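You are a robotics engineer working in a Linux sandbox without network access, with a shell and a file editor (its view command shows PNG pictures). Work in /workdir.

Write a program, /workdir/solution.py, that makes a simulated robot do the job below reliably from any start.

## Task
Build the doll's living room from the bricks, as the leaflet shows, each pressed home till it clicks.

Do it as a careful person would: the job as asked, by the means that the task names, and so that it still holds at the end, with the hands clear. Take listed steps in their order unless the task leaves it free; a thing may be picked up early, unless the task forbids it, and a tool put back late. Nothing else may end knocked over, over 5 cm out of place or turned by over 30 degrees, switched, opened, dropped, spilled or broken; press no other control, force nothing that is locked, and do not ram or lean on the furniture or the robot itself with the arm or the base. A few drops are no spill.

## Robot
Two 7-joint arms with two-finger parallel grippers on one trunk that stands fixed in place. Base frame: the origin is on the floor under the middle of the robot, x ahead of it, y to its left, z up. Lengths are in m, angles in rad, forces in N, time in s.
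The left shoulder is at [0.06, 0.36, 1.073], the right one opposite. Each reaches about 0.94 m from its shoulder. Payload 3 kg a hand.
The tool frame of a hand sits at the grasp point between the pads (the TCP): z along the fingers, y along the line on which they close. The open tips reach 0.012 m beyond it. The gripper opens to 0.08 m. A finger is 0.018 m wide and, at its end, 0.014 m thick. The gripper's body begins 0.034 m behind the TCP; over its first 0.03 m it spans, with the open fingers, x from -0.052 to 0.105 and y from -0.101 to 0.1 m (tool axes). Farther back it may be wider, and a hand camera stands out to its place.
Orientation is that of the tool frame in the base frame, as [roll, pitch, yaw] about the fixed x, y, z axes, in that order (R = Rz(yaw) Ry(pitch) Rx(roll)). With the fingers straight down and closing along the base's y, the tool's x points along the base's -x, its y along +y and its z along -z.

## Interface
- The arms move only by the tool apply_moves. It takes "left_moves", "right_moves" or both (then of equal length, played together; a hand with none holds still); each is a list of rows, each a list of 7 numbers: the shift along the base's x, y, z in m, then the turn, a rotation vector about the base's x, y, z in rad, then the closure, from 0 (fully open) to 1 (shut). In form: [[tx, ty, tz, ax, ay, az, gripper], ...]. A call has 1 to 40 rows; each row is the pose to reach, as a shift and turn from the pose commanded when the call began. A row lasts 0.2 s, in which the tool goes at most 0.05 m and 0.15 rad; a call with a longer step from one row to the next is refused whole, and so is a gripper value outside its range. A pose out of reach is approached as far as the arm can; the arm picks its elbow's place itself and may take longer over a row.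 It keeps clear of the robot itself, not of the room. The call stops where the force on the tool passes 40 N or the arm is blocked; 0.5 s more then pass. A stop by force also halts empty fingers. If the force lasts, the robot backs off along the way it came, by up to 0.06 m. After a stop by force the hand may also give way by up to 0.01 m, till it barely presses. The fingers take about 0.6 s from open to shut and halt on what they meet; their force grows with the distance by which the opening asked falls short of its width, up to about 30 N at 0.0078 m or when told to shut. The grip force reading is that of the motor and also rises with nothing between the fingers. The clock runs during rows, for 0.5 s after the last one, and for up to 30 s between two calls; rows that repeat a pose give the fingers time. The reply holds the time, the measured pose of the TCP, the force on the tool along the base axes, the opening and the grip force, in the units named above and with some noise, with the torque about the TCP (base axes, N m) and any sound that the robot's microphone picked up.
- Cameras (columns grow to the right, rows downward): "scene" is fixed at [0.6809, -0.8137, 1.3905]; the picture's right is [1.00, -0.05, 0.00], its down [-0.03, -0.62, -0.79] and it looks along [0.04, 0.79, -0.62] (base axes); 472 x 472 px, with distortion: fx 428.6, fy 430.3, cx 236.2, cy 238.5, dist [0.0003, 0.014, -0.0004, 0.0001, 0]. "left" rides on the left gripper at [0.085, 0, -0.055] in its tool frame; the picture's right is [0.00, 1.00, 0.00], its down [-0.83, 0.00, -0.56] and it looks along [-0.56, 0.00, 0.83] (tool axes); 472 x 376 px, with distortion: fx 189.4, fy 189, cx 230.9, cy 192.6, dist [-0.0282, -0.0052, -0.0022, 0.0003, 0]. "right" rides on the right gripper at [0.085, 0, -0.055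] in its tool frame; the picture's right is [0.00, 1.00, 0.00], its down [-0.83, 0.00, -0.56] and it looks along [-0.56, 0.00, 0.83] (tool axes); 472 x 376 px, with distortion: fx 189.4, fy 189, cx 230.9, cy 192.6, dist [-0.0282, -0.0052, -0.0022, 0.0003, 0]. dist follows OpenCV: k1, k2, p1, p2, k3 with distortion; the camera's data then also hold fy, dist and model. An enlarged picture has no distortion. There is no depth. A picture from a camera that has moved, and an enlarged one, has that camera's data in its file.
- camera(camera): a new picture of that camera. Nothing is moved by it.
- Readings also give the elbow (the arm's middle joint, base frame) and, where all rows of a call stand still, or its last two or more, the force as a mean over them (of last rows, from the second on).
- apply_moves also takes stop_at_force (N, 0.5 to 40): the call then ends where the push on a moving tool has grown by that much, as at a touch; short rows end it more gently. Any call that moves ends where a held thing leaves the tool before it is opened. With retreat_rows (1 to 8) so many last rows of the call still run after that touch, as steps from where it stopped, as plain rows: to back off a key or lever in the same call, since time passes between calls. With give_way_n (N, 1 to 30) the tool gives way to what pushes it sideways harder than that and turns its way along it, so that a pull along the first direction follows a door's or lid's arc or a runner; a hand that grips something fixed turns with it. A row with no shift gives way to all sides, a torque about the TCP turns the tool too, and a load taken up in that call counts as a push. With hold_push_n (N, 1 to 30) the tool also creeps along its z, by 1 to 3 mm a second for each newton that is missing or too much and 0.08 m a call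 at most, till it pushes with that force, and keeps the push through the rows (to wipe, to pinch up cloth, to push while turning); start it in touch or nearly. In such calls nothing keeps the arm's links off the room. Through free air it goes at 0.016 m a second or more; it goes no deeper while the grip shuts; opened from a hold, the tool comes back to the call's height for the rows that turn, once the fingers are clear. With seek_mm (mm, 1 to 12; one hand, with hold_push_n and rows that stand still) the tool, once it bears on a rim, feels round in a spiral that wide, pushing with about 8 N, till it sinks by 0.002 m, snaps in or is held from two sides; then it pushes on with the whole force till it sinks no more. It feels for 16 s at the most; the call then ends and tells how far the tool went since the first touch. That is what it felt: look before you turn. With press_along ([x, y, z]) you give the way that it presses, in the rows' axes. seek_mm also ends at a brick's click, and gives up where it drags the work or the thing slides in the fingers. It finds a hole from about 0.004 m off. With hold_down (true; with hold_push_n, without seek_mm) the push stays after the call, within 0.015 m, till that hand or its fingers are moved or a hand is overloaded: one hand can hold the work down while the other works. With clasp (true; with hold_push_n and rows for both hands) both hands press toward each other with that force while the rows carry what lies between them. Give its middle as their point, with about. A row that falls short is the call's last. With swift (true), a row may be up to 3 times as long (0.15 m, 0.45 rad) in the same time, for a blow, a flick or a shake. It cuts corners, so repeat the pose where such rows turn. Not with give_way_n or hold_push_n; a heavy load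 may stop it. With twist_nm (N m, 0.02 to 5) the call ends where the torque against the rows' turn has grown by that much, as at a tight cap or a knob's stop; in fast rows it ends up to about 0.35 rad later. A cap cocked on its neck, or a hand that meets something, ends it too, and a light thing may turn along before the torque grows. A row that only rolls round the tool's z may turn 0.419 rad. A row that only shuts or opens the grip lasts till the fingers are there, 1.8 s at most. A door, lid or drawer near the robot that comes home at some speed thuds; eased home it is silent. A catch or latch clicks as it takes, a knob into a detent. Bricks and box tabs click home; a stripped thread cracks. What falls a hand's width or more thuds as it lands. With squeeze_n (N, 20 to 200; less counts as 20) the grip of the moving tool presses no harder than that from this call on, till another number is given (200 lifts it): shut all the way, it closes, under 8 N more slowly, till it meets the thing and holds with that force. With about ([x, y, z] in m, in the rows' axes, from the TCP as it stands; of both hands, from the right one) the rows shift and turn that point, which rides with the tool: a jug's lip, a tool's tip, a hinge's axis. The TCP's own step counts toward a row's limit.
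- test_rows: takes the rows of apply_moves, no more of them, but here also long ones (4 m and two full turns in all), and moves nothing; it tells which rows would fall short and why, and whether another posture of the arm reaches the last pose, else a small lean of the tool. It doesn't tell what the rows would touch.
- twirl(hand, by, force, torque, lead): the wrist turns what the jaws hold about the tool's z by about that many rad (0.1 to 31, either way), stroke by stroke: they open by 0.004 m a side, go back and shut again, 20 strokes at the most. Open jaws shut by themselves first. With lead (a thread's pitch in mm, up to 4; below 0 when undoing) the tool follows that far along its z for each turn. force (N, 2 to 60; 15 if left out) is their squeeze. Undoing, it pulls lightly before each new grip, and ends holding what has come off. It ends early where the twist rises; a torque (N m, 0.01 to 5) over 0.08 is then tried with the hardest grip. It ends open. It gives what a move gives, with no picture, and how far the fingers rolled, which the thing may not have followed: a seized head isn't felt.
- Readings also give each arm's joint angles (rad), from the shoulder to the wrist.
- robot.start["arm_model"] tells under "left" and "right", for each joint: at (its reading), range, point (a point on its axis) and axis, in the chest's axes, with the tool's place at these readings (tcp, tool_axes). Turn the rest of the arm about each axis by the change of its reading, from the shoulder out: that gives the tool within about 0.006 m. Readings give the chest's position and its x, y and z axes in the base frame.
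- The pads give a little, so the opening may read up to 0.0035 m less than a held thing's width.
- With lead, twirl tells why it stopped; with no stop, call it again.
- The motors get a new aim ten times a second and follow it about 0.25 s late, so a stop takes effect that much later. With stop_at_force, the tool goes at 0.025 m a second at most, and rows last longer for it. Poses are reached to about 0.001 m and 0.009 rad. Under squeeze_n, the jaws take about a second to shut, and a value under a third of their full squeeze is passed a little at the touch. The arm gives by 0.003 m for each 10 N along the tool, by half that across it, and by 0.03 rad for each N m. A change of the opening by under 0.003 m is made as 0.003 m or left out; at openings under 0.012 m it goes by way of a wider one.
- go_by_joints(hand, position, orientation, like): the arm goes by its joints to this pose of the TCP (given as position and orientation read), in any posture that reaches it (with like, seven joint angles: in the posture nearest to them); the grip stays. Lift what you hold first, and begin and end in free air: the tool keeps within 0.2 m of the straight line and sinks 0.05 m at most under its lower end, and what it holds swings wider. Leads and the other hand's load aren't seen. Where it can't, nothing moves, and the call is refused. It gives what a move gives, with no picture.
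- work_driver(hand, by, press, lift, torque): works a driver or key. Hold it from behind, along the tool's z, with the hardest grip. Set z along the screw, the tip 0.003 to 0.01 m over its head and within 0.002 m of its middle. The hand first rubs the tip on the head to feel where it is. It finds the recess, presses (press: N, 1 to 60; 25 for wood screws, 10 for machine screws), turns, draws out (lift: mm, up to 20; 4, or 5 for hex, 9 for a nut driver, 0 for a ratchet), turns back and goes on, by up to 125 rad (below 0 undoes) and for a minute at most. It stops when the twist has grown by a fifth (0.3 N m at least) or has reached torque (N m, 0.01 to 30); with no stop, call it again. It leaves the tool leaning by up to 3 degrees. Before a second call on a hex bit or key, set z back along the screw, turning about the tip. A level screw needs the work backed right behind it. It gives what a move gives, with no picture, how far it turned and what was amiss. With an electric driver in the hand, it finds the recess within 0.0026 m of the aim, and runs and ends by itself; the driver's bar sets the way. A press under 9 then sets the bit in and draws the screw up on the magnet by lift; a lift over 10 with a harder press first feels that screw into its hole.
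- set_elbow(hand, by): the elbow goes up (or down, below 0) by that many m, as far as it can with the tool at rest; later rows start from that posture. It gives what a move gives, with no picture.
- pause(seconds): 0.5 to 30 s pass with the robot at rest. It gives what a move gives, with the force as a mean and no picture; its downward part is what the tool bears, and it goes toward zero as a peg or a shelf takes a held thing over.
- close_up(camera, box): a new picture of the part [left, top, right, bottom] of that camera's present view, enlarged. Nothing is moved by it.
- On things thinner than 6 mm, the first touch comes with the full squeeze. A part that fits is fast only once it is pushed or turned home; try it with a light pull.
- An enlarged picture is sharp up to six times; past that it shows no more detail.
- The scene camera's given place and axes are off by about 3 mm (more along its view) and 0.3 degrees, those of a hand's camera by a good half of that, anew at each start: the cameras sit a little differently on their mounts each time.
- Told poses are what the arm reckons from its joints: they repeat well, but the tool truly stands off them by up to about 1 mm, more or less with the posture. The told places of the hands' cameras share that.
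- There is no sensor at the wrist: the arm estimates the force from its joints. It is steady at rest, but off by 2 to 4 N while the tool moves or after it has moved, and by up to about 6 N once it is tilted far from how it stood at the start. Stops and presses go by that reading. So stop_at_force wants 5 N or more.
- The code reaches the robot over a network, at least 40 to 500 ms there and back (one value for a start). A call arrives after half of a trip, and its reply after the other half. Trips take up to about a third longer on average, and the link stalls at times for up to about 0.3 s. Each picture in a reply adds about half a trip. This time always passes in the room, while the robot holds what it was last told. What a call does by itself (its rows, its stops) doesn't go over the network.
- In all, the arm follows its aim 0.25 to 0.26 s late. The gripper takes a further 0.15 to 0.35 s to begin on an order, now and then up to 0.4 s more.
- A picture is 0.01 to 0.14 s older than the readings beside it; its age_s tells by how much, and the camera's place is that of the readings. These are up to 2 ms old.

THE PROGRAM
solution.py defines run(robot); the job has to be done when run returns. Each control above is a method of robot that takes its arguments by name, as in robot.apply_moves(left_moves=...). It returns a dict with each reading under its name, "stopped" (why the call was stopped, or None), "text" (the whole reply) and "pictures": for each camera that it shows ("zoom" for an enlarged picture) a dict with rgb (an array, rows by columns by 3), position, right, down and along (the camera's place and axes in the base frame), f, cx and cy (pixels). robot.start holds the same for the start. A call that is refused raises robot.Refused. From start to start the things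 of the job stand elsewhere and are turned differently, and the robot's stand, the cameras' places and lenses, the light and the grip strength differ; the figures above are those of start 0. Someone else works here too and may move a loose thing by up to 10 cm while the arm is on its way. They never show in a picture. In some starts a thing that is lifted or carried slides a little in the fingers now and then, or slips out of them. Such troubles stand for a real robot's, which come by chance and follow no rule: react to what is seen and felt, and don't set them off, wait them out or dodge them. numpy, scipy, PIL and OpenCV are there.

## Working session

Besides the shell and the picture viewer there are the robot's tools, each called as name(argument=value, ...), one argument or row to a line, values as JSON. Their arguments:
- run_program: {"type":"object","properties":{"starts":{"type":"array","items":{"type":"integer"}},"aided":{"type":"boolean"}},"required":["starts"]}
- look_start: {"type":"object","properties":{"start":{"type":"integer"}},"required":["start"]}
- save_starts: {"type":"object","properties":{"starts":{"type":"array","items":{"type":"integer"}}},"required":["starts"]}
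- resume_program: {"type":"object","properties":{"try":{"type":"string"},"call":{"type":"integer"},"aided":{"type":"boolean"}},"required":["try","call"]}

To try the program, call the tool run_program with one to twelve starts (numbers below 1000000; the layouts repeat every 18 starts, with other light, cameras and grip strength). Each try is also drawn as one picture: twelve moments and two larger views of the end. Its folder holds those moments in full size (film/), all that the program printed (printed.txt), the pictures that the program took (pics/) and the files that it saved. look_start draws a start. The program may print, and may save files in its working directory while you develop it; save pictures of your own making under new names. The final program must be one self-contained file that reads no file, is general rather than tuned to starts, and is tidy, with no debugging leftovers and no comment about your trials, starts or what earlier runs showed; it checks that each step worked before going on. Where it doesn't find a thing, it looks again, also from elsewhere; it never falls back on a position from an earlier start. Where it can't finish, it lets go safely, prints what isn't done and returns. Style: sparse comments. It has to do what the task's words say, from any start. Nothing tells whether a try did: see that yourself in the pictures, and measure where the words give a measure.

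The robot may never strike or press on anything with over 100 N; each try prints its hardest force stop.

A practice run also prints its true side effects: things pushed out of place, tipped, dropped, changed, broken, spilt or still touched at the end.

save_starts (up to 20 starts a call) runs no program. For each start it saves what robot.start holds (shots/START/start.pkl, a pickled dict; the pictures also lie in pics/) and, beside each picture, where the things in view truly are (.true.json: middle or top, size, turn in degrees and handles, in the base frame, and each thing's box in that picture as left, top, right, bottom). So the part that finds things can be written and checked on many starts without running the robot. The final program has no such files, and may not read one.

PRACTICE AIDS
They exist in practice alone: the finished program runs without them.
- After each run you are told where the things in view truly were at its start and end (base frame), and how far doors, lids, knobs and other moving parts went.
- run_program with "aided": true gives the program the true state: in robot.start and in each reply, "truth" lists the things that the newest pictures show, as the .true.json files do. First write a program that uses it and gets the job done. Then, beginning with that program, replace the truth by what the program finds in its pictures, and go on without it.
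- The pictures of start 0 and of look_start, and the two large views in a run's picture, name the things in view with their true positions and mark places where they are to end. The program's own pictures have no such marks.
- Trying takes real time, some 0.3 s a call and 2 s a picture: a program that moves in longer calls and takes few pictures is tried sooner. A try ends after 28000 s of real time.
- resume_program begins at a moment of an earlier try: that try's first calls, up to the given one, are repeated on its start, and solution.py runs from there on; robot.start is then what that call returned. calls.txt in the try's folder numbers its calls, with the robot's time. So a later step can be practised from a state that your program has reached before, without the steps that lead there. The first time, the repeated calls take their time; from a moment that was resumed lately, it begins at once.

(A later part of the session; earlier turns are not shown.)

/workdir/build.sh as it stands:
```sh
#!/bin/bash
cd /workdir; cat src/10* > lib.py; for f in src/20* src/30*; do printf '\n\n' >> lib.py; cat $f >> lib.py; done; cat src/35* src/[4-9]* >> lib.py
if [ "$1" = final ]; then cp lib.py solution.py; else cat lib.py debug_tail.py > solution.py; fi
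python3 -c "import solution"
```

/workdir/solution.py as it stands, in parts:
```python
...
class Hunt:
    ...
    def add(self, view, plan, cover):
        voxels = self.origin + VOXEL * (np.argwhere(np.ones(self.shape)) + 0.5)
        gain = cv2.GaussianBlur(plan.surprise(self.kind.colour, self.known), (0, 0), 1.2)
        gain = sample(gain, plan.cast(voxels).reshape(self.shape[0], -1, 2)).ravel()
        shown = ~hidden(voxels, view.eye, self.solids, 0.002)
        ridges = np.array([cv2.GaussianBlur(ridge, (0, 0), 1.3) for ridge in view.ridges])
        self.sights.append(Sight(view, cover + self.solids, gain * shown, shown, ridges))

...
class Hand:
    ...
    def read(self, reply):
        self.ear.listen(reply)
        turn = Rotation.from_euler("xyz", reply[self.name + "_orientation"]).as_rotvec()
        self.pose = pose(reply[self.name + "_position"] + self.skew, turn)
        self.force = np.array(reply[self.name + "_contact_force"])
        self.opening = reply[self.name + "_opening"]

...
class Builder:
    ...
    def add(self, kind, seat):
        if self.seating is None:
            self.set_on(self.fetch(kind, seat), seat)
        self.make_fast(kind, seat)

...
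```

```bash
cd /workdir && cat src/20_vision.py src/30_colour.py
```

```text
class View:
    """A picture with its camera; fix is the measured error of the camera's mount, lift that of the arm's height."""

    def __init__(self, picture, fix=np.eye(4), lift=0.0):
        self.rgb = np.ascontiguousarray(picture["rgb"], np.uint8)
        self.size = np.array(self.rgb.shape[1::-1])
        axes = np.array([picture["right"], picture["down"], picture["along"]], float).T
        self.told = pose(np.add(picture["position"], (0, 0, lift)), Rotation.from_matrix(axes).as_rotvec())
        self.frame = self.told @ fix
        self.focal = np.array([picture["f"], picture.get("fy") or picture["f"]], float)
        self.centre = np.array([picture["cx"], picture["cy"]], float)
        self.dist = np.zeros(5) if picture.get("dist") is None else np.array(picture["dist"], float)
        self.smooth = cv2.GaussianBlur(self.rgb.astype(np.float32), (0, 0), 0.7)
        light = cv2.GaussianBlur(self.smooth, (0, 0), 8) + 30
        self.gx = cv2.Scharr(self.smooth, cv2.CV_32F, 1, 0) / (32 * light)
        self.gy = cv2.Scharr(self.smooth, cv2.CV_32F, 0, 1) / (32 * light)
        self.grain = float(np.median(np.linalg.norm(self.gx, axis=2))) + 0.002

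    @property
    def eye(self):
        return self.frame[:3, 3]

    def ridges(self):
        """For eight directions, how near each pixel is to an edge that faces that way."""
        maps = []
        for a in np.arange(8) * np.pi / 8:
            across = np.linalg.norm(self.gx * np.cos(a) + self.gy * np.sin(a), axis=2)
            along = np.linalg.norm(self.gy * np.cos(a) - self.gx * np.sin(a), axis=2)
            edge = np.maximum(across - 0.7 * along - self.grain, 0).astype(np.float32)
            edge = edge / (edge + 4 * self.grain)
            edge = cv2.GaussianBlur(edge, (0, 0), 1.0) - 0.5 * cv2.GaussianBlur(edge, (0, 0), 5)
            edge[[0, -1]] = edge[:, [0, -1]] = 0
            maps.append(edge)
        return np.array(maps)

    def project(self, points):
        c = (np.asarray(points, float) - self.eye) @ self.frame[:3, :3]
        depth = np.maximum(c[..., 2], 1e-3)
        x, y = c[..., 0] / depth, c[..., 1] / depth
        if self.dist.any():
            k1, k2, p1, p2, k3 = self.dist
            r = np.minimum(x * x + y * y, 3.2)
            s = 1 + r * (k1 + r * (k2 + r * k3))
            x, y = x * s + 2 * p1 * x * y + p2 * (r + 2 * x * x), y * s + p1 * (r + 2 * y * y) + 2 * p2 * x * y
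        return np.stack([x, y], -1) * self.focal + self.centre

    def inside(self, uv, margin=3):
        return ((uv >= margin) & (uv < self.size - 1 - margin)).all(-1)

    def pixel_size(self, point):
        return (np.asarray(point) - self.eye) @ self.frame[:3, 2] / self.focal[0]


def sample(image, uv):
    uv = np.asarray(uv, np.float32)
    return cv2.remap(image, uv[..., 0], uv[..., 1], cv2.INTER_LINEAR, borderMode=cv2.BORDER_REPLICATE)


def edge_rows(kind, eye, step):
    """Rows of point, tangent, weight and trust along the edges of a piece that show from eye, in its own frame."""
    rows = []

    def line(a, b, weight):
        n = max(int(np.linalg.norm(b - a) / step), 2)
        s = (np.arange(n) + 0.5)[:, None] / n
        rows.append(np.column_stack([a + s * (b - a), np.tile((b - a) / np.linalg.norm(b - a), (n, 1)),
                                     np.full(n, weight)]))

    def rounded(a, b, one, other, weight):
        """An edge between faces with these normals shows where the line of sight grazes its rounding."""
        out = one + other
        if min(one @ (eye - a), other @ (eye - a)) < 0:
            across = np.cross(b - a, eye - a)
            out = across * (across @ out)
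        inset = BEVEL * kind.studs * (out / np.linalg.norm(out) - one - other)
        line(a + inset, b + inset, weight)

    def ring(centre, radius, z, near, far):
        u = circle(max(int(2 * np.pi * radius / step), 10))
        facing = u @ (eye[:2] - centre) > radius
        rows.append(np.column_stack([at_height(centre + radius * u, z), -u[:, 1], u[:, 0], 0 * u[:, 0],
                                     np.where(facing, near, far)]))

    def flanks(centre, radius, z0, z1, weight):
        d = eye[:2] - centre
        if np.linalg.norm(d) > 3 * radius:
            for side in (-1, 1):
                a = np.arctan2(d[1], d[0]) + side * np.arccos(radius / np.linalg.norm(d))
                p = centre + radius * np.array([np.cos(a), np.sin(a)])
                line(np.append(p, z0), np.append(p, z1), weight)

    h, below = kind.height, eye[2] < 0
    if kind.round:
        radius = half_size(kind)[0]
        ring(np.zeros(2), radius, h, 0.6, 1)
        ring(np.zeros(2), radius, -BEVEL * below, 1, below)
        flanks(np.zeros(2), radius, 0, h, 1)
    else:
        corners, up = at_height(outline(kind), 0), np.array([0, 0, 1])
        sides = np.roll(corners, -1, 0) - corners
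        normals = np.cross(sides, up) / np.linalg.norm(sides, axis=1, keepdims=True)
        facing = (normals * (eye - corners)).sum(1) > 0
        for i, (a, b) in enumerate(zip(corners, corners + sides)):
            rounded(a + h * up, b + h * up, normals[i], up, 0.6 if facing[i] else 1)
            if below:
                for inset in (0, WALL):
                    line(*(p - inset * np.sign(p) - BEVEL * up for p in (a, b)), 1)
            elif facing[i]:
                rounded(a, b, normals[i], -up, 1)
            if facing[i] != facing[i - 1]:
                rounded(a, a + h * up, normals[i], normals[i - 1], 1)
    for centre, radius in underside_rings(kind) if below else ():
        ring(centre, radius, -BEVEL, 0.7, 0.7)
    for centre in stud_centres(kind):
        ring(centre, HOLE_R, h + STUD_H, 1, 1)
        ring(centre, STUD_R, h + STUD_H, 0, 0.5)
    # The points of one edge share its bias, so a long edge is trusted no more than a short one.
    rows = np.vstack([np.column_stack([edge, edge[:, 6] * min(1, 7 / len(edge))]) for edge in rows])
    return rows[rows[:, 6] > 0]


class Edges:
    """The visible edges of a rigid group of pieces, given as (kind, frame within the group), at pose T."""

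    def __init__(self, view, parts, T, cover=()):
        self.view = view
        step = max(5 * view.pixel_size(T[:3, 3]), 0.001)
        points, tangents, weights, owners, solids = [], [], [], [], list(cover)
        for i, (kind, frame) in enumerate(parts):
            rows = edge_rows(kind, carry(inverse(T @ frame), view.eye), step)
            points.append(carry(frame, rows[:, :3]))
            tangents.append(rows[:, 3:6] @ frame[:3, :3].T)
            weights.append(rows[:, 6:])
            owners.append(np.full(len(rows), i))
            solids += solids_of(kind, T @ frame)
        points = np.vstack(points)
        world = carry(T, points)
        keep = view.inside(view.project(world), 6)
        keep[keep] = ~hidden(world[keep], view.eye, solids)
        self.points, self.tangents = points[keep], np.vstack(tangents)[keep]
        (self.weights, self.trust), self.owners = np.vstack(weights)[keep].T, np.concatenate(owners)[keep]

    def in_picture(self, T):
        uv = self.view.project(carry(T, self.points))
        along = self.view.project(carry(T, self.points + 1e-4 * self.tangents)) - uv
        along /= np.linalg.norm(along, axis=1, keepdims=True) + 1e-12
        return uv, along[:, ::-1] * [1, -1]

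    def offsets(self, T, reach):
        """For each point, how far along its normal the picture's edge lies, and how plain that edge is."""
        uv, normal = self.in_picture(T)
        s = np.arange(-np.ceil(2 * reach) - 2, np.ceil(2 * reach) + 3) / 2
        across, lengthwise = 0, 0
        for slide in (-1.5, 0, 1.5):
            at = (uv + slide * normal[:, ::-1] * [1, -1])[:, None] + s[None, :, None] * normal[:, None]
            gx, gy = sample(self.view.gx, at), sample(self.view.gy, at)
            across = across + (gx * normal[:, 0, None, None] + gy * normal[:, 1, None, None]) / 3
            lengthwise = lengthwise + (gy * normal[:, 0, None, None] - gx * normal[:, 1, None, None]) / 3
        g, other = np.linalg.norm(across, axis=2), np.linalg.norm(lengthwise, axis=2)
        mid = g[:, 1:-1]
        peak = (mid >= g[:, :-2]) & (mid > g[:, 2:]) & (mid > 1.5 * other[:, 1:-1])
        best = np.argmax(peak * mid * np.exp(-0.5 * (s[1:-1] / (0.6 * reach)) ** 2), 1) + 1
        i = np.arange(len(uv))
        before, top, after = g[i, best - 1], g[i, best], g[i, best + 1]
        offset = s[best] + 0.25 * np.clip((after - before) / np.maximum(2 * top - before - after, 1e-9), -1, 1)
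        plain = np.clip((top / self.view.grain - 1.2) / 2.5, 0, 1) * peak[i, best - 1] * self.view.inside(uv)
        return uv, normal, offset, plain

    def agreement(self, T):
        _, _, offset, plain = self.offsets(T, 2)
        return self.weights * plain * (np.abs(offset) < 1.3)

    def score(self, T):
        if len(self.points) < 12:
            return 0.0
        return self.agreement(T).sum() / self.weights.sum()

    def search(self, T, turns, shifts, apart):
        """The likeliest few of the poses T @ turn, each also shifted by shifts, that lie this far apart."""
        view = self.view
        pick = np.linspace(0, len(self.points) - 1, min(len(self.points), 700)).astype(int)
        totals = []
        for turn in turns:
            _, normal = self.in_picture(T @ turn)
            way = np.round(np.arctan2(normal[pick, 1], normal[pick, 0]) * 8 / np.pi).astype(int) % 8
            uv = view.project(carry(T @ turn, self.points[pick])[None] + (shifts @ T[:3, :3].T)[:, None])
            uv = np.clip(np.round(uv).astype(int), 0, view.size - 1)
            totals.append(view.ridges[way[None], uv[..., 1], uv[..., 0]] @ self.weights[pick])
        totals, found = np.array(totals), []
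        while len(found) < 3 and np.isfinite(totals).any():
            turn, shift = np.unravel_index(totals.argmax(), totals.shape)
            found.append(T @ pose(shifts[shift]) @ turns[turn])
            totals[:, np.linalg.norm(shifts - shifts[shift], axis=1) < apart] = -np.inf
        return found

    def refine(self, T, prior, sigma):
        """Least squares on the edges; sigma holds how far (x, y, z, roll, pitch, yaw) may stray from prior."""
        stiffness = 1 / np.asarray(sigma, float) ** 2
        for reach in (3, 2.5, 2, 1.5, 1.5) if len(self.points) >= 12 else ():
            uv, normal, offset, plain = self.offsets(T, reach)
            J = np.column_stack([
                ((self.view.project(carry(T @ pose(d[:3], d[3:]), self.points)) - uv) * normal).sum(1) / 1e-5
                for d in 1e-5 * np.eye(6)])
            away = inverse(prior) @ T
            away = np.append(away[:3, 3], turn_of(away))
            d = np.zeros(6)
            for _ in range(4):
                w = self.trust * plain / (1 + ((offset - J @ d) / (0.6 * reach)) ** 2) ** 2 * 0.5
                d = np.linalg.solve(J.T @ (w[:, None] * J) + np.diag(stiffness), J.T @ (w * offset) - stiffness * away)
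            T = T @ pose(d[:3], d[3:])
        return T


def spread(limit, step):
    n = int(np.ceil(limit / step))
    return np.arange(-n, n + 1) * limit / max(n, 1)


def grid(limits, step):
    return np.array(list(itertools.product(*(spread(limit, step) for limit in limits))))


def fit(view, parts, guess, sigma, shift=(0, 0, 0), yaw=0.0, roll=0.0, cover=(), prior=None):
    """Pose of the parts near guess and the share of their edges found; shift, yaw and roll bound the search."""
    edges = Edges(view, parts, guess, cover)
    if len(edges.points) < 12:
        return guess, 0.0
    step = 2 * view.pixel_size(guess[:3, 3])
    swing = step / np.sqrt((edges.points ** 2).sum(1).mean())
    turns = [pose(turn=(r, 0, y)) for r in spread(roll, swing) for y in spread(yaw, swing)]
    found = []
    first, *others = edges.search(guess, turns, grid(shift, step), 2.2 * step)
    for T in [first, guess] + others if any(shift) else [first]:
        for _ in range(2):
            edges = Edges(view, parts, T, cover)
            T = edges.refine(T, guess if prior is None else prior, sigma)
        found.append((T, edges.score(T)))
        if found[-1][1] > 0.87:
            break
    return max(found, key=lambda f: f[1] - 8 * np.linalg.norm((f[0] - guess)[:3, 3]))


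def blankness(view, kind, T):
    """Share of a piece's top that shows no edges, as on a tile."""
    uv = view.project(carry(T, at_height(grid(0.7 * half_size(kind), 0.001), kind.height)))[None]
    return (np.linalg.norm(np.concatenate([sample(view.gx, uv), sample(view.gy, uv)], -1), axis=-1) < 0.05).mean()


def solve_mount(cameras, sightings, top):
    """Error of a hand camera's mount, from the plate as seen (in the camera's frame) from several told poses.

    top is the height of the plate's underside as the fingers felt it.
    """
    first = cameras[0] @ sightings[0]

    def misfit(q):
        fix, plate = pose(q[:3], q[3:6]), first @ pose(q[6:9], q[9:])
        errors = [inverse(plate) @ camera @ fix @ seen for camera, seen in zip(cameras, sightings)]
        return np.concatenate([q[:3] / 0.003, q[3:6] / 0.004, [(plate[2, 3] - top) / 5e-5], plate[2, :2] / 0.002]
                              + [np.append(e[:3, 3] / 2e-4, turn_of(e) / 0.001) for e in errors])

    found = least_squares(misfit, np.zeros(12), x_scale=0.001)
    return pose(found.x[:3], found.x[3:6]), float(np.abs(found.fun[9:]).max())


COLOURS = ("unseen", "other", "mat", "grey", "white", "beige", "red", "blue", "brown", "orange", "green", "pink")
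CODE = {name: i for i, name in enumerate(COLOURS)}
KIN = {"red": ("pink", "brown"), "pink": ("red",), "brown": ("orange", "red"), "orange": ("brown",)}
SHADES = {**KIN, "brown": ("other",), "white": ("grey",), "grey": ("white", "beige", "mat")}
MAT_RGB = np.array([0.83, 1.0, 0.82], np.float32)
CELL = 0.001

Piece = namedtuple("Piece", "kind T")


def mat_colour(view):
    """The greenest colour that fills a good part of the picture."""
    pixels = view.smooth[::2, ::2].reshape(-1, 3) + 1
    pixels = pixels[pixels[:, 1] > 0.5 * np.median(pixels[:, 1])]
    tint = np.log(pixels[:, ::2] / pixels[:, 1:2])
    green = (np.median(tint, 0) - tint).min(1)
    astray = np.linalg.norm(tint - np.median(tint[green >= np.percentile(green, 95)], 0), axis=1)
    return np.median(pixels[astray < astray.min() + 0.09], 0)


def colour_map(view, balance):
    """The colour of each pixel by name; balance is how this camera shows the mat."""
    hue, sat, val = cv2.split(cv2.cvtColor((view.smooth + 1) / balance * MAT_RGB, cv2.COLOR_RGB2HSV))
    hue = (hue + 70) % 360 - 70
    mat = (hue > 80) & (hue < 150) & (sat > 0.115)
    val /= np.median(val[mat]) if mat.mean() > 0.02 else np.median(val)
    warm = (hue > 11.5) & (hue < 58)
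    rules = (
        ("green", (hue > 117) & (hue < 165) & (sat > 0.41)),
        ("mat", mat),
        ("blue", (hue > 195) & (hue < 255) & (sat > 0.25)),
        ("pink", (hue < -13) & (sat > 0.17)),
        ("red", (hue <= 11.5) & (sat > 0.22)),
        ("brown", warm & (hue < 31.5) & (sat > 0.24) & (val < 1.15)),
        ("orange", warm & (sat > 0.56)),
        ("beige", warm & (sat > 0.2)),
        ("grey", (sat < 0.2) & (val > 0.35)),
    )
    return np.select([hit for _, hit in rules], [CODE[name] for name, _ in rules], CODE["other"]).astype(np.uint8), val


def evidence(colours, colour):
    """How much each cell speaks for a piece of this colour; glare, shade and kindred hues count about half."""
    worth = np.full(len(COLOURS), -0.5, np.float32)
    worth[[CODE["mat"], CODE["grey"]]] = 0
    worth[[CODE[name] for name in ("unseen", "other", "white", "beige", *KIN.get(colour, ()))]] = 0.55
    worth[CODE[colour]] = 1
    return worth[colours]


def likeness(colours, colour):
    worth = np.zeros(len(COLOURS), np.float32)
    worth[[CODE[name] for name in SHADES.get(colour, ())]] = 0.6
    worth[CODE[colour]] = 1
    return worth[colours]


def paint(canvas, corners, value):
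    cv2.fillConvexPoly(canvas, cv2.convexHull(np.round(corners * 16).astype(np.int32)), value, shift=4)


def solid_corners(solid):
    return carry(solid.frame, np.array(list(itertools.product((-1, 1), (-1, 1), (0, 1)))) * [*solid.half, solid.height])


def back_to_front(parts, T, eye):
    return sorted(parts, key=lambda p: (round(p[1][2, 3], 3), -np.linalg.norm((T @ p[1])[:2, 3] - eye[:2])))


def seen_colours(view, balance, cover):
    colours, light = colour_map(view, balance)
    for solid in cover:
        paint(colours, view.project(solid_corners(solid)), CODE["unseen"])
    return colours, light


def colour_misfit(view, colours, parts, T):
    """Share of the model's outline that the picture's colours contradict; it tells a fit that is a stud off."""
    expected = np.zeros_like(colours)
    for kind, frame in back_to_front(parts, T, view.eye):
        paint(expected, view.project(carry(T @ frame, hull_points(kind))), CODE[kind.colour])
    rim = np.ones((5, 5), np.uint8)
    within, around = cv2.erode(expected, rim) > 0, cv2.dilate(expected, rim) > 0
    tinted = cv2.dilate(np.isin(expected, (CODE["green"], CODE["white"])).astype(np.uint8), rim) > 0
    wrong = (within & ~tinted & (colours == CODE["mat"])) | (~around & (colours == CODE["beige"]))
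    wrong = cv2.morphologyEx(wrong.astype(np.uint8), cv2.MORPH_OPEN, rim) > 0
    near = ndimage.distance_transform_edt(~around) < 1.2 * PITCH / view.pixel_size(T[:3, 3])
    return (wrong & near).sum() / max((within & (colours != CODE["unseen"])).sum(), 1)


class Plan:
    """A picture's colours laid onto the plane of the mat, in cells of a millimetre."""

    def __init__(self, view, colours, light, floor, mat=None):
        self.eye, self.floor = view.eye, floor
        ahead = view.frame[:3, :3] @ [*((view.size * [0.5, 0.4] - view.centre) / view.focal), 1]
        middle = self.eye + ahead * (floor - self.eye[2]) / ahead[2]
        span = min(0.4, 0.9 * view.size[0] * view.pixel_size(middle))
        self.origin = middle[:2] - span
        cells = np.moveaxis(np.indices((int(2 * span / CELL),) * 2), 0, -1)
        xy = self.origin + CELL * cells
        uv = view.project(np.concatenate([xy, np.full_like(xy[..., :1], floor)], -1)).astype(np.float32)
        self.colours = cv2.remap(colours, uv[..., 0], uv[..., 1], cv2.INTER_NEAREST)
        self.colours[~view.inside(uv, 1)] = CODE["unseen"]
        self.light = sample(light, uv)
        self.blind = cv2.dilate((self.colours == CODE["unseen"]).astype(np.uint8), np.ones((3, 3)), borderValue=1) > 0
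        self.mark_white(self.mat_outline() if mat is None else mat)

    def cells(self, xy):
        return ((np.asarray(xy) - self.origin) / CELL)[..., ::-1]

    def cast(self, points):
        return self.cells((self.eye + (points - self.eye) * (self.floor - self.eye[2]) / (points[:, 2:] - self.eye[2]))[:, :2])

    def mat_outline(self):
        mask = cv2.morphologyEx((self.colours == CODE["mat"]).astype(np.uint8), cv2.MORPH_OPEN, np.ones((7, 7)))
        contours = cv2.findContours(mask, cv2.RETR_EXTERNAL, cv2.CHAIN_APPROX_SIMPLE)[0]
        if not contours:
            return np.zeros((0, 2))
        return self.origin + CELL * cv2.convexHull(max(contours, key=cv2.contourArea))[:, 0, ::-1]

    def mark_white(self, mat):
        """Grey is a white piece on the mat; off it, only where it is brighter than the table around."""
        on_mat = np.zeros_like(self.colours)
        if len(mat):
            paint(on_mat, self.cells(mat), 1)
        self.on_mat = cv2.erode(on_mat, np.ones((9, 9))) > 0
        light = np.clip(self.light * 100, 0, 255).astype(np.uint8)
        bright = light > 1.2 * cv2.medianBlur(light, 81)
        self.colours[(self.colours == CODE["grey"]) & (self.on_mat | bright)] = CODE["white"]

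    def sees(self, xy, margin):
        col, row = np.round(self.cells(xy)).astype(int)
        m = int(margin / CELL)
        return min(row, col) >= m and max(row, col) < len(self.blind) - m and \
            not self.blind[row - m:row + m + 1, col - m:col + m + 1].any()

    def silhouette(self, kind, T, margin=0):
        mask = np.zeros_like(self.colours)
        paint(mask, self.cast(carry(T, hull_points(kind))), 1)
        return cv2.dilate(mask, np.ones((2 * margin + 1,) * 2)) > 0

    def erase(self, parts, T):
        """Takes out what is built, and what lies around the mat."""
        self.colours[~self.on_mat & np.isin(self.colours, (CODE["beige"], CODE["other"]))] = CODE["grey"]
        for kind, frame in parts:
            self.colours[self.silhouette(kind, T @ frame, 3) & np.isin(self.colours, (CODE[kind.colour], CODE["other"]))] = CODE["grey"]

    def surprise(self, colour, known):
        """How much better each cell suits this colour than what should show there, from -1 to 1."""
        expected = np.where(self.on_mat, CODE["mat"], CODE["grey"]).astype(np.uint8)
        for kind, T in back_to_front(known, np.eye(4), self.eye):
            paint(expected, self.cast(carry(T, hull_points(kind))), CODE[kind.colour])
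        usual = np.zeros(expected.shape, np.float32)
        for code in np.unique(expected):
            around = cv2.dilate((expected == code).astype(np.uint8), np.ones((5, 5)))
            usual = np.maximum(usual, around * likeness(self.colours, COLOURS[code]))
        return likeness(self.colours, colour) - usual

    def strangest(self, colour, known, around):
        """The place on or by the mat, the nearer to around the better, that shows this colour unaccounted for."""
        amount = cv2.blur(self.surprise(colour, known), (15, 15))
        likely = (amount > 0.4) & (ndimage.distance_transform_edt(~self.on_mat) * CELL < 0.04)
        places = at_height(self.origin + CELL * np.argwhere(likely), self.floor)
        if not len(places):
            return None
        place = places[np.argmax(amount[likely] - 3 * np.linalg.norm(places - around, axis=1))]
        return place + (self.eye - place) * BRICK / (self.eye[2] - self.floor)

    def blobs(self, family, least):
        mask = np.isin(self.colours, [CODE[colour] for colour in family]).astype(np.uint8)
        mask = cv2.morphologyEx(cv2.morphologyEx(mask, cv2.MORPH_CLOSE, np.ones((3, 3))), cv2.MORPH_OPEN, np.ones((5, 5)))
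        marks, _ = ndimage.label(mask)
        for i, box in enumerate(ndimage.find_objects(marks), 1):
            if (marks[box] == i).sum() * CELL ** 2 > least:
                blob = np.zeros(mask.shape, bool)
                blob[box] = ndimage.binary_fill_holes(marks[box] == i)
                yield blob

    def template(self, parts, T, radius):
        """The parts at T as they would show, in a square that has T's place in its middle."""
        canvas = np.zeros((2 * radius + 1,) * 2, np.uint8)
        casts = [(kind, self.cast(carry(T @ frame, hull_points(kind)))) for kind, frame in back_to_front(parts, T, self.eye)]
        middle = np.round(np.mean([c.mean(0) for _, c in casts[:1]], 0))
        for kind, corners in casts:
            paint(canvas, corners - middle + radius, CODE[kind.colour])
        return canvas, middle

    def match(self, blob, kind):
        """Best level pose of one piece within a blob, the evidence for it, and its own size in cells."""
        rows, cols = np.nonzero(blob)
        radius = int(np.linalg.norm(half_size(kind)) / CELL) + 30
        corner = np.array([cols.min(), rows.min()])
        patch = np.pad(evidence(self.colours, kind.colour) * (blob | self.blind), radius)
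        patch = patch[rows.min():rows.max() + 2 * radius + 1, cols.min():cols.max() + 2 * radius + 1]
        height = full_height(kind) / 2
        ground = np.append(self.origin + CELL * np.array([rows.mean(), cols.mean()]), self.floor)
        place = ground + (self.eye - ground) * [1, 1, 0] * height / (self.eye[2] - self.floor)
        period = 180 if kind.nx != kind.ny else 1 if kind.round else 90
        best = (-np.inf,)
        for yaw in np.radians(np.arange(0, period, 5)):
            canvas, middle = self.template(alone(kind), level(place, yaw), radius)
            _, shared, _, at = cv2.minMaxLoc(cv2.matchTemplate(patch, (canvas > 0).astype(np.float32), cv2.TM_CCORR))
            size = (canvas > 0).sum()
            if 2 * shared - size > best[0]:
                shift = CELL * (corner + at - middle)[::-1] * (1 - height / (self.eye[2] - self.floor))
                best = (2 * shared - size, level(place + [*shift, 0], yaw), shared, size)
        return best[1:]

    def pieces(self):
        blobs = self.blobs(set(COLOURS) - {"unseen", "mat", "grey"}, 3.5e-4)
        return [piece for blob in blobs if blob.sum() * CELL ** 2 < 0.02 for piece in self.explain(blob)]

    def explain(self, blob):
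        """The pieces that show whole in one blob; those that touch are taken out of it one by one."""
        for _ in range(8):
            kinds = [kind for kind in LOOSE_KINDS if (self.colours[blob] == CODE[kind.colour]).sum() > 25 * kind.nx * kind.ny]
            tries = [(kind, *self.match(blob, kind)) for kind in kinds]
            tries = [(2 * shared - size, Piece(kind, T)) for kind, T, shared, size in tries if shared > 0.6 * size]
            if not tries:
                return
            _, piece = max(tries, key=lambda t: t[0])
            taken = self.silhouette(*piece)
            if not (taken & self.blind).any():
                yield piece
            blob = cv2.morphologyEx((blob & ~taken).astype(np.uint8), cv2.MORPH_OPEN, np.ones((7, 7))) > 0

    def bare_plate(self):
        """Pose of the empty plate, its height taken from how large it shows."""
        for blob in sorted(self.blobs(["beige"], 0.012), key=np.sum, reverse=True):
            (col, row), (a, b), angle = cv2.minAreaRect(np.argwhere(blob)[:, ::-1].astype(np.float32))
            if (blob & self.blind).any() or blob.sum() < 0.85 * a * b or abs(max(a, b) / min(a, b) - 1.5) > 0.15:
                continue
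            scale = np.sqrt(4 * np.prod(half_size(BASE) + 0.001) / (a * b)) / CELL
            top = self.eye + scale * (np.append(self.origin + CELL * np.array([row, col]), self.floor) - self.eye)
            return level(top - [0, 0, FLAT], wrap(-np.radians(angle + 90 * (a < b)), np.pi))
        return None

    def model(self, parts):
        """Pose of the plate with what is built on it, and the share of it that the colours bear out."""
        coarse = self.colours[::2, ::2]
        beige = ndimage.uniform_filter((coarse == CODE["beige"]).astype(np.float32), 40)
        spot = np.array(np.unravel_index(beige.argmax(), beige.shape))
        place = np.append(self.origin + 2 * CELL * spot, self.floor)
        patch = np.pad(coarse, 120)[spot[0]:spot[0] + 241, spot[1]:spot[1] + 241]
        best = (-np.inf, None)
        for yaw in np.radians(np.arange(-90, 90 if len(parts) == 1 else 270, 2.5)):
            canvas, middle = self.template(parts, level(place, yaw), 150)
            canvas = canvas[::2, ::2]
            total = sum(cv2.matchTemplate((patch == code) - (patch == CODE["mat"]).astype(np.float32),
                                          (canvas == code).astype(np.float32), cv2.TM_CCORR)
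                        for code in np.unique(canvas[canvas > 0]))
            _, shared, _, at = cv2.minMaxLoc(total / (canvas > 0).sum())
            if shared > best[0]:
                shift = CELL * (2 * (spot + np.array(at)[::-1] - 45) - middle[::-1])
                best = (shared, level(place + [*shift, 0], yaw))
        return best[1], best[0]
```

```bash
cd /workdir && ./build.sh final && python3 - <<'E'
import ast,re,collections
src=open('solution.py').read(); t=ast.parse(src)
words=collections.Counter(re.findall(r'[A-Za-z_]\w*',src))
defs=set()
for n in ast.walk(t):
    if isinstance(n,(ast.FunctionDef,ast.ClassDef)): defs.add(n.name)
    if isinstance(n,ast.Name) and isinstance(n.ctx,ast.Store): defs.add(n.id)
    if isinstance(n,ast.Attribute) and isinstance(n.ctx,ast.Store): defs.add(n.attr)
    if isinstance(n,ast.alias): defs.add(n.asname or n.name)
print('once:',[d for d in defs if words[d]<2])
for f in ast.walk(t):
    if isinstance(f,ast.FunctionDef):
        loads={n.id for n in ast.walk(f) if isinstance(n,ast.Name) and isinstance(n.ctx,ast.Load)}
        stores={n.id for n in ast.walk(f) if isinstance(n,ast.Name) and isinstance(n.ctx,ast.Store)}|{a.arg for a in f.args.args}
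        u=stores-loads-{'_','self'}
        if u: print(f.name,u)
attrs_l={n.attr for n in ast.walk(t) if isinstance(n,ast.Attribute) and isinstance(n.ctx,ast.Load)}
attrs_s={n.attr for n in ast.walk(t) if isinstance(n,ast.Attribute) and isinstance(n.ctx,ast.Store)}
print('attr unused',attrs_s-attrs_l)
L=src.split('\n'); print(len(L), max(map(len,L)), sum(len(l)>130 for l in L), sum(len(l)>120 for l in L))
print([l.strip() for l in L if '#' in l])
print(re.findall(r'\n{4,}',src))
E
```

```text
once: ['run']
attr unused set()
2010 156 15 36
['# The leaflet: step, piece, its first row (from the front), its first column (from the left), bricks under it.', '# A solid is an upright box, or a cylinder of radius half[0], standing on the origin of its frame.', '# The points of one edge share its bias, so a long edge is trusted no more than a short one.', '# One picture tells distance poorly, so unless the piece has slid what was known counts too.', '# Getting about', '# Before building', '# Sliding the plate', '# Fetching a piece', '# Getting back a piece that has gone astray', '# Pressing it home', '# Beside a tile the fingertips come down on studs, so it is pressed home from on top.', '# The whole job']
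['\n\n\n\n\n', '\n\n\n\n\n', '\n\n\n\n\n']
```

```bash
cd /workdir && awk 'length>120 {print FILENAME":"FNR": "$0}' src/*.py
```

```text
src/30_colour.py:113:         return self.cells((self.eye + (points - self.eye) * (self.floor - self.eye[2]) / (points[:, 2:] - self.eye[2]))[:, :2])
src/30_colour.py:147:             self.colours[self.silhouette(kind, T @ frame, 3) & np.isin(self.colours, (CODE[kind.colour], CODE["other"]))] = CODE["grey"]
src/30_colour.py:172:         mask = cv2.morphologyEx(cv2.morphologyEx(mask, cv2.MORPH_CLOSE, np.ones((3, 3))), cv2.MORPH_OPEN, np.ones((5, 5)))
src/30_colour.py:183:         casts = [(kind, self.cast(carry(T @ frame, hull_points(kind)))) for kind, frame in back_to_front(parts, T, self.eye)]
src/30_colour.py:217:             kinds = [kind for kind in LOOSE_KINDS if (self.colours[blob] == CODE[kind.colour]).sum() > 25 * kind.nx * kind.ny]
src/35_stray.py:38:             rows.append((corner + share * side + top * kind.height * up, side / lengths[i], normals[i], (2 * top - 1) * up))
src/35_stray.py:59:         self.solids = [solid for part in known for solid in solids_of(*part, studs=False) if apart(solid.frame, pose(place)) < 0.25]
src/35_stray.py:123:             guesses = tries[(colour + edge_weight * edges).reshape(10, -1).argmax(0) * len(guesses) + np.arange(len(guesses))]
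src/35_stray.py:133:             turns = Rotation.from_rotvec(tilts) * Rotation.from_euler("z", random.uniform(0, 2 * np.pi, (count, 1))) * face
src/35_stray.py:141:             rough = self.climb(best(scatter(self.place[None], HUNT_RADIUS, 4000, face), 20, 0), np.geomspace(1, 0.3, 8), 0, random)
src/35_stray.py:153:         """The pose that the pictures bear out best, the share of its edges seen, and how much new colour it explains."""
src/40_hand.py:16:     fingers = [Solid(tool @ pose((0, side * (gap + inner + outer) / 2, z)), np.array([half, (outer - inner) / 2]), length, False)
src/40_hand.py:18:                ((0.0003, 0.014, -0.007, 0.019, 0.009), (0.008, 0.022, -0.02, 0.015, 0.01), (0.014, 0.03, -0.04, 0.022, 0.011))]
src/40_hand.py:34:         beside = np.linalg.norm(p[:, :2], axis=1) - solid.half[0] if solid.round else (np.abs(p[:, :2]) - solid.half).max(1)
src/40_hand.py:119:         return [level(q[:3], q[3]) @ pose(turn=q[4:]) @ DOWN for q in ends[0] + np.outer(pace.cumsum() / pace.sum(), way)]
src/40_hand.py:122:         rows = [[*(T[:3, 3] - self.aim[:3, 3]), *turn_of(T @ inverse(self.aim)), 1 - self.gap / FULL_GAP] for T in poses]
src/50_scene.py:139:             if near(old, vague, 0.03) or near(old, self.strays, 0.15) or not plan.sees(old.T[:2, 3], np.linalg.norm(half_size(old.kind)) + 0.015):
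src/50_scene.py:155:         T, score = fit(view, [(piece.kind, inverse(place) @ piece.T)], place, BESIDE, (0.003, 0.003, 0), cover=hand.cover() + self.built())
src/50_scene.py:180:         found, due = (np.bincount(edges.owners, w, len(self.parts)) for w in (edges.agreement(self.plate), edges.weights))
src/50_scene.py:193:         T, score = fit(view, alone(kind), seat, (0.002, 0.002, 0.004, 0.05, 0.05, 0.05), (0.006, 0.006, 0.005), 0.05, cover=cover)
src/60_job.py:5: SLANTS = [pose(turn=(roll, 0, 0)) @ DOWN @ pose(turn=(0, lean, 0)) for roll in (0, -0.35, 0.35) for lean in np.radians(range(-20, 53, 2))]
src/60_job.py:15:     return pose(((row + (kind.nx - BASE.nx) / 2) * PITCH, ((BASE.ny - kind.ny) / 2 - column) * PITCH, FLAT + bricks * BRICK))
src/60_job.py:20:     return level(np.add(position, (0, 0, TIP * np.cos(lean) + 0.009 * abs(np.sin(lean)))), heading) @ DOWN @ pose(turn=(0, lean, 0))
src/60_job.py:68:             touching = [swept & (z > -0.007) & side for side in ((y < low + 0.003) & (facing < -0.6), (y > high - 0.003) & (facing > 0.6))]
src/60_job.py:72:                 cost = tilt * (5 + 20 * np.ptp(p[:, 0])) + 8 * skew + abs(lean) + 40 * abs(ahead) - 20 * up - np.log(min(hold, 2e-4))
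src/60_job.py:103:         hand.travel(upright((0.6, 0.42 * hand.side, self.scene.floor + 0.24), hand.heading(hand.aim)), self.safe_height(hand))
src/60_job.py:202:                 options.append((20 * abs(across) + 40 * abs(along) + 12 * lean + 0.1 * turn + 0.5 * (hand is not self.active), hand, spot))
src/60_job.py:255:                         + 0.1 * abs(hand.heading(tool) + hand.side * np.pi / 2) + 0.05 * abs(hand.heading(tool) - hand.heading(hand.pose)))
src/60_job.py:256:                 grasps.append(Grasp(cost, hand, piece._replace(T=T if square else level(T[:3, 3], yaw_of(piece.T))), tool, width, width + 2 * spare, final))
src/60_job.py:318:         hand.move(raised(grasp.tool, max(carry(T, hull_points(kind))[:, 2].max(), T[2, 3] + BRICK + STUD_H) + TIP + 0.008), 0.02)
src/60_job.py:349:         rooms = np.minimum.reduce([insets + 0.01, distances(spots, scene.lying()) - size, (distances(spots, scene.built()) - size) / 2.5])
src/60_job.py:409:             for place in (scene.plan(hand, view).strangest(stray.kind.colour, scene.known(), stray.T[:3, 3]), stray.T[:3, 3]):
src/60_job.py:419:         for heading in sorted(np.array([0, -np.pi / 2, -np.pi]) * hand.side, reverse=hand.heading(hand.aim) > -hand.side * np.pi / 2):
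src/60_job.py:439:                 if points[:, 2].min() > scene.floor + 0.002 and clearance(points + (0, 0, room - 0.0007), others) > room:
src/60_job.py:451:                 grasps.append(Grasp(cost + 0.2 * abs(taker.heading(tool) - taker.mid_heading(tool)), taker, piece, tool, width, gap, False))
src/60_job.py:499:         self.take(grasp._replace(piece=Piece(kind, shifted(piece.T, shift)), tool=shifted(grasp.tool, shift)), 0.35 * grasp.width)
```

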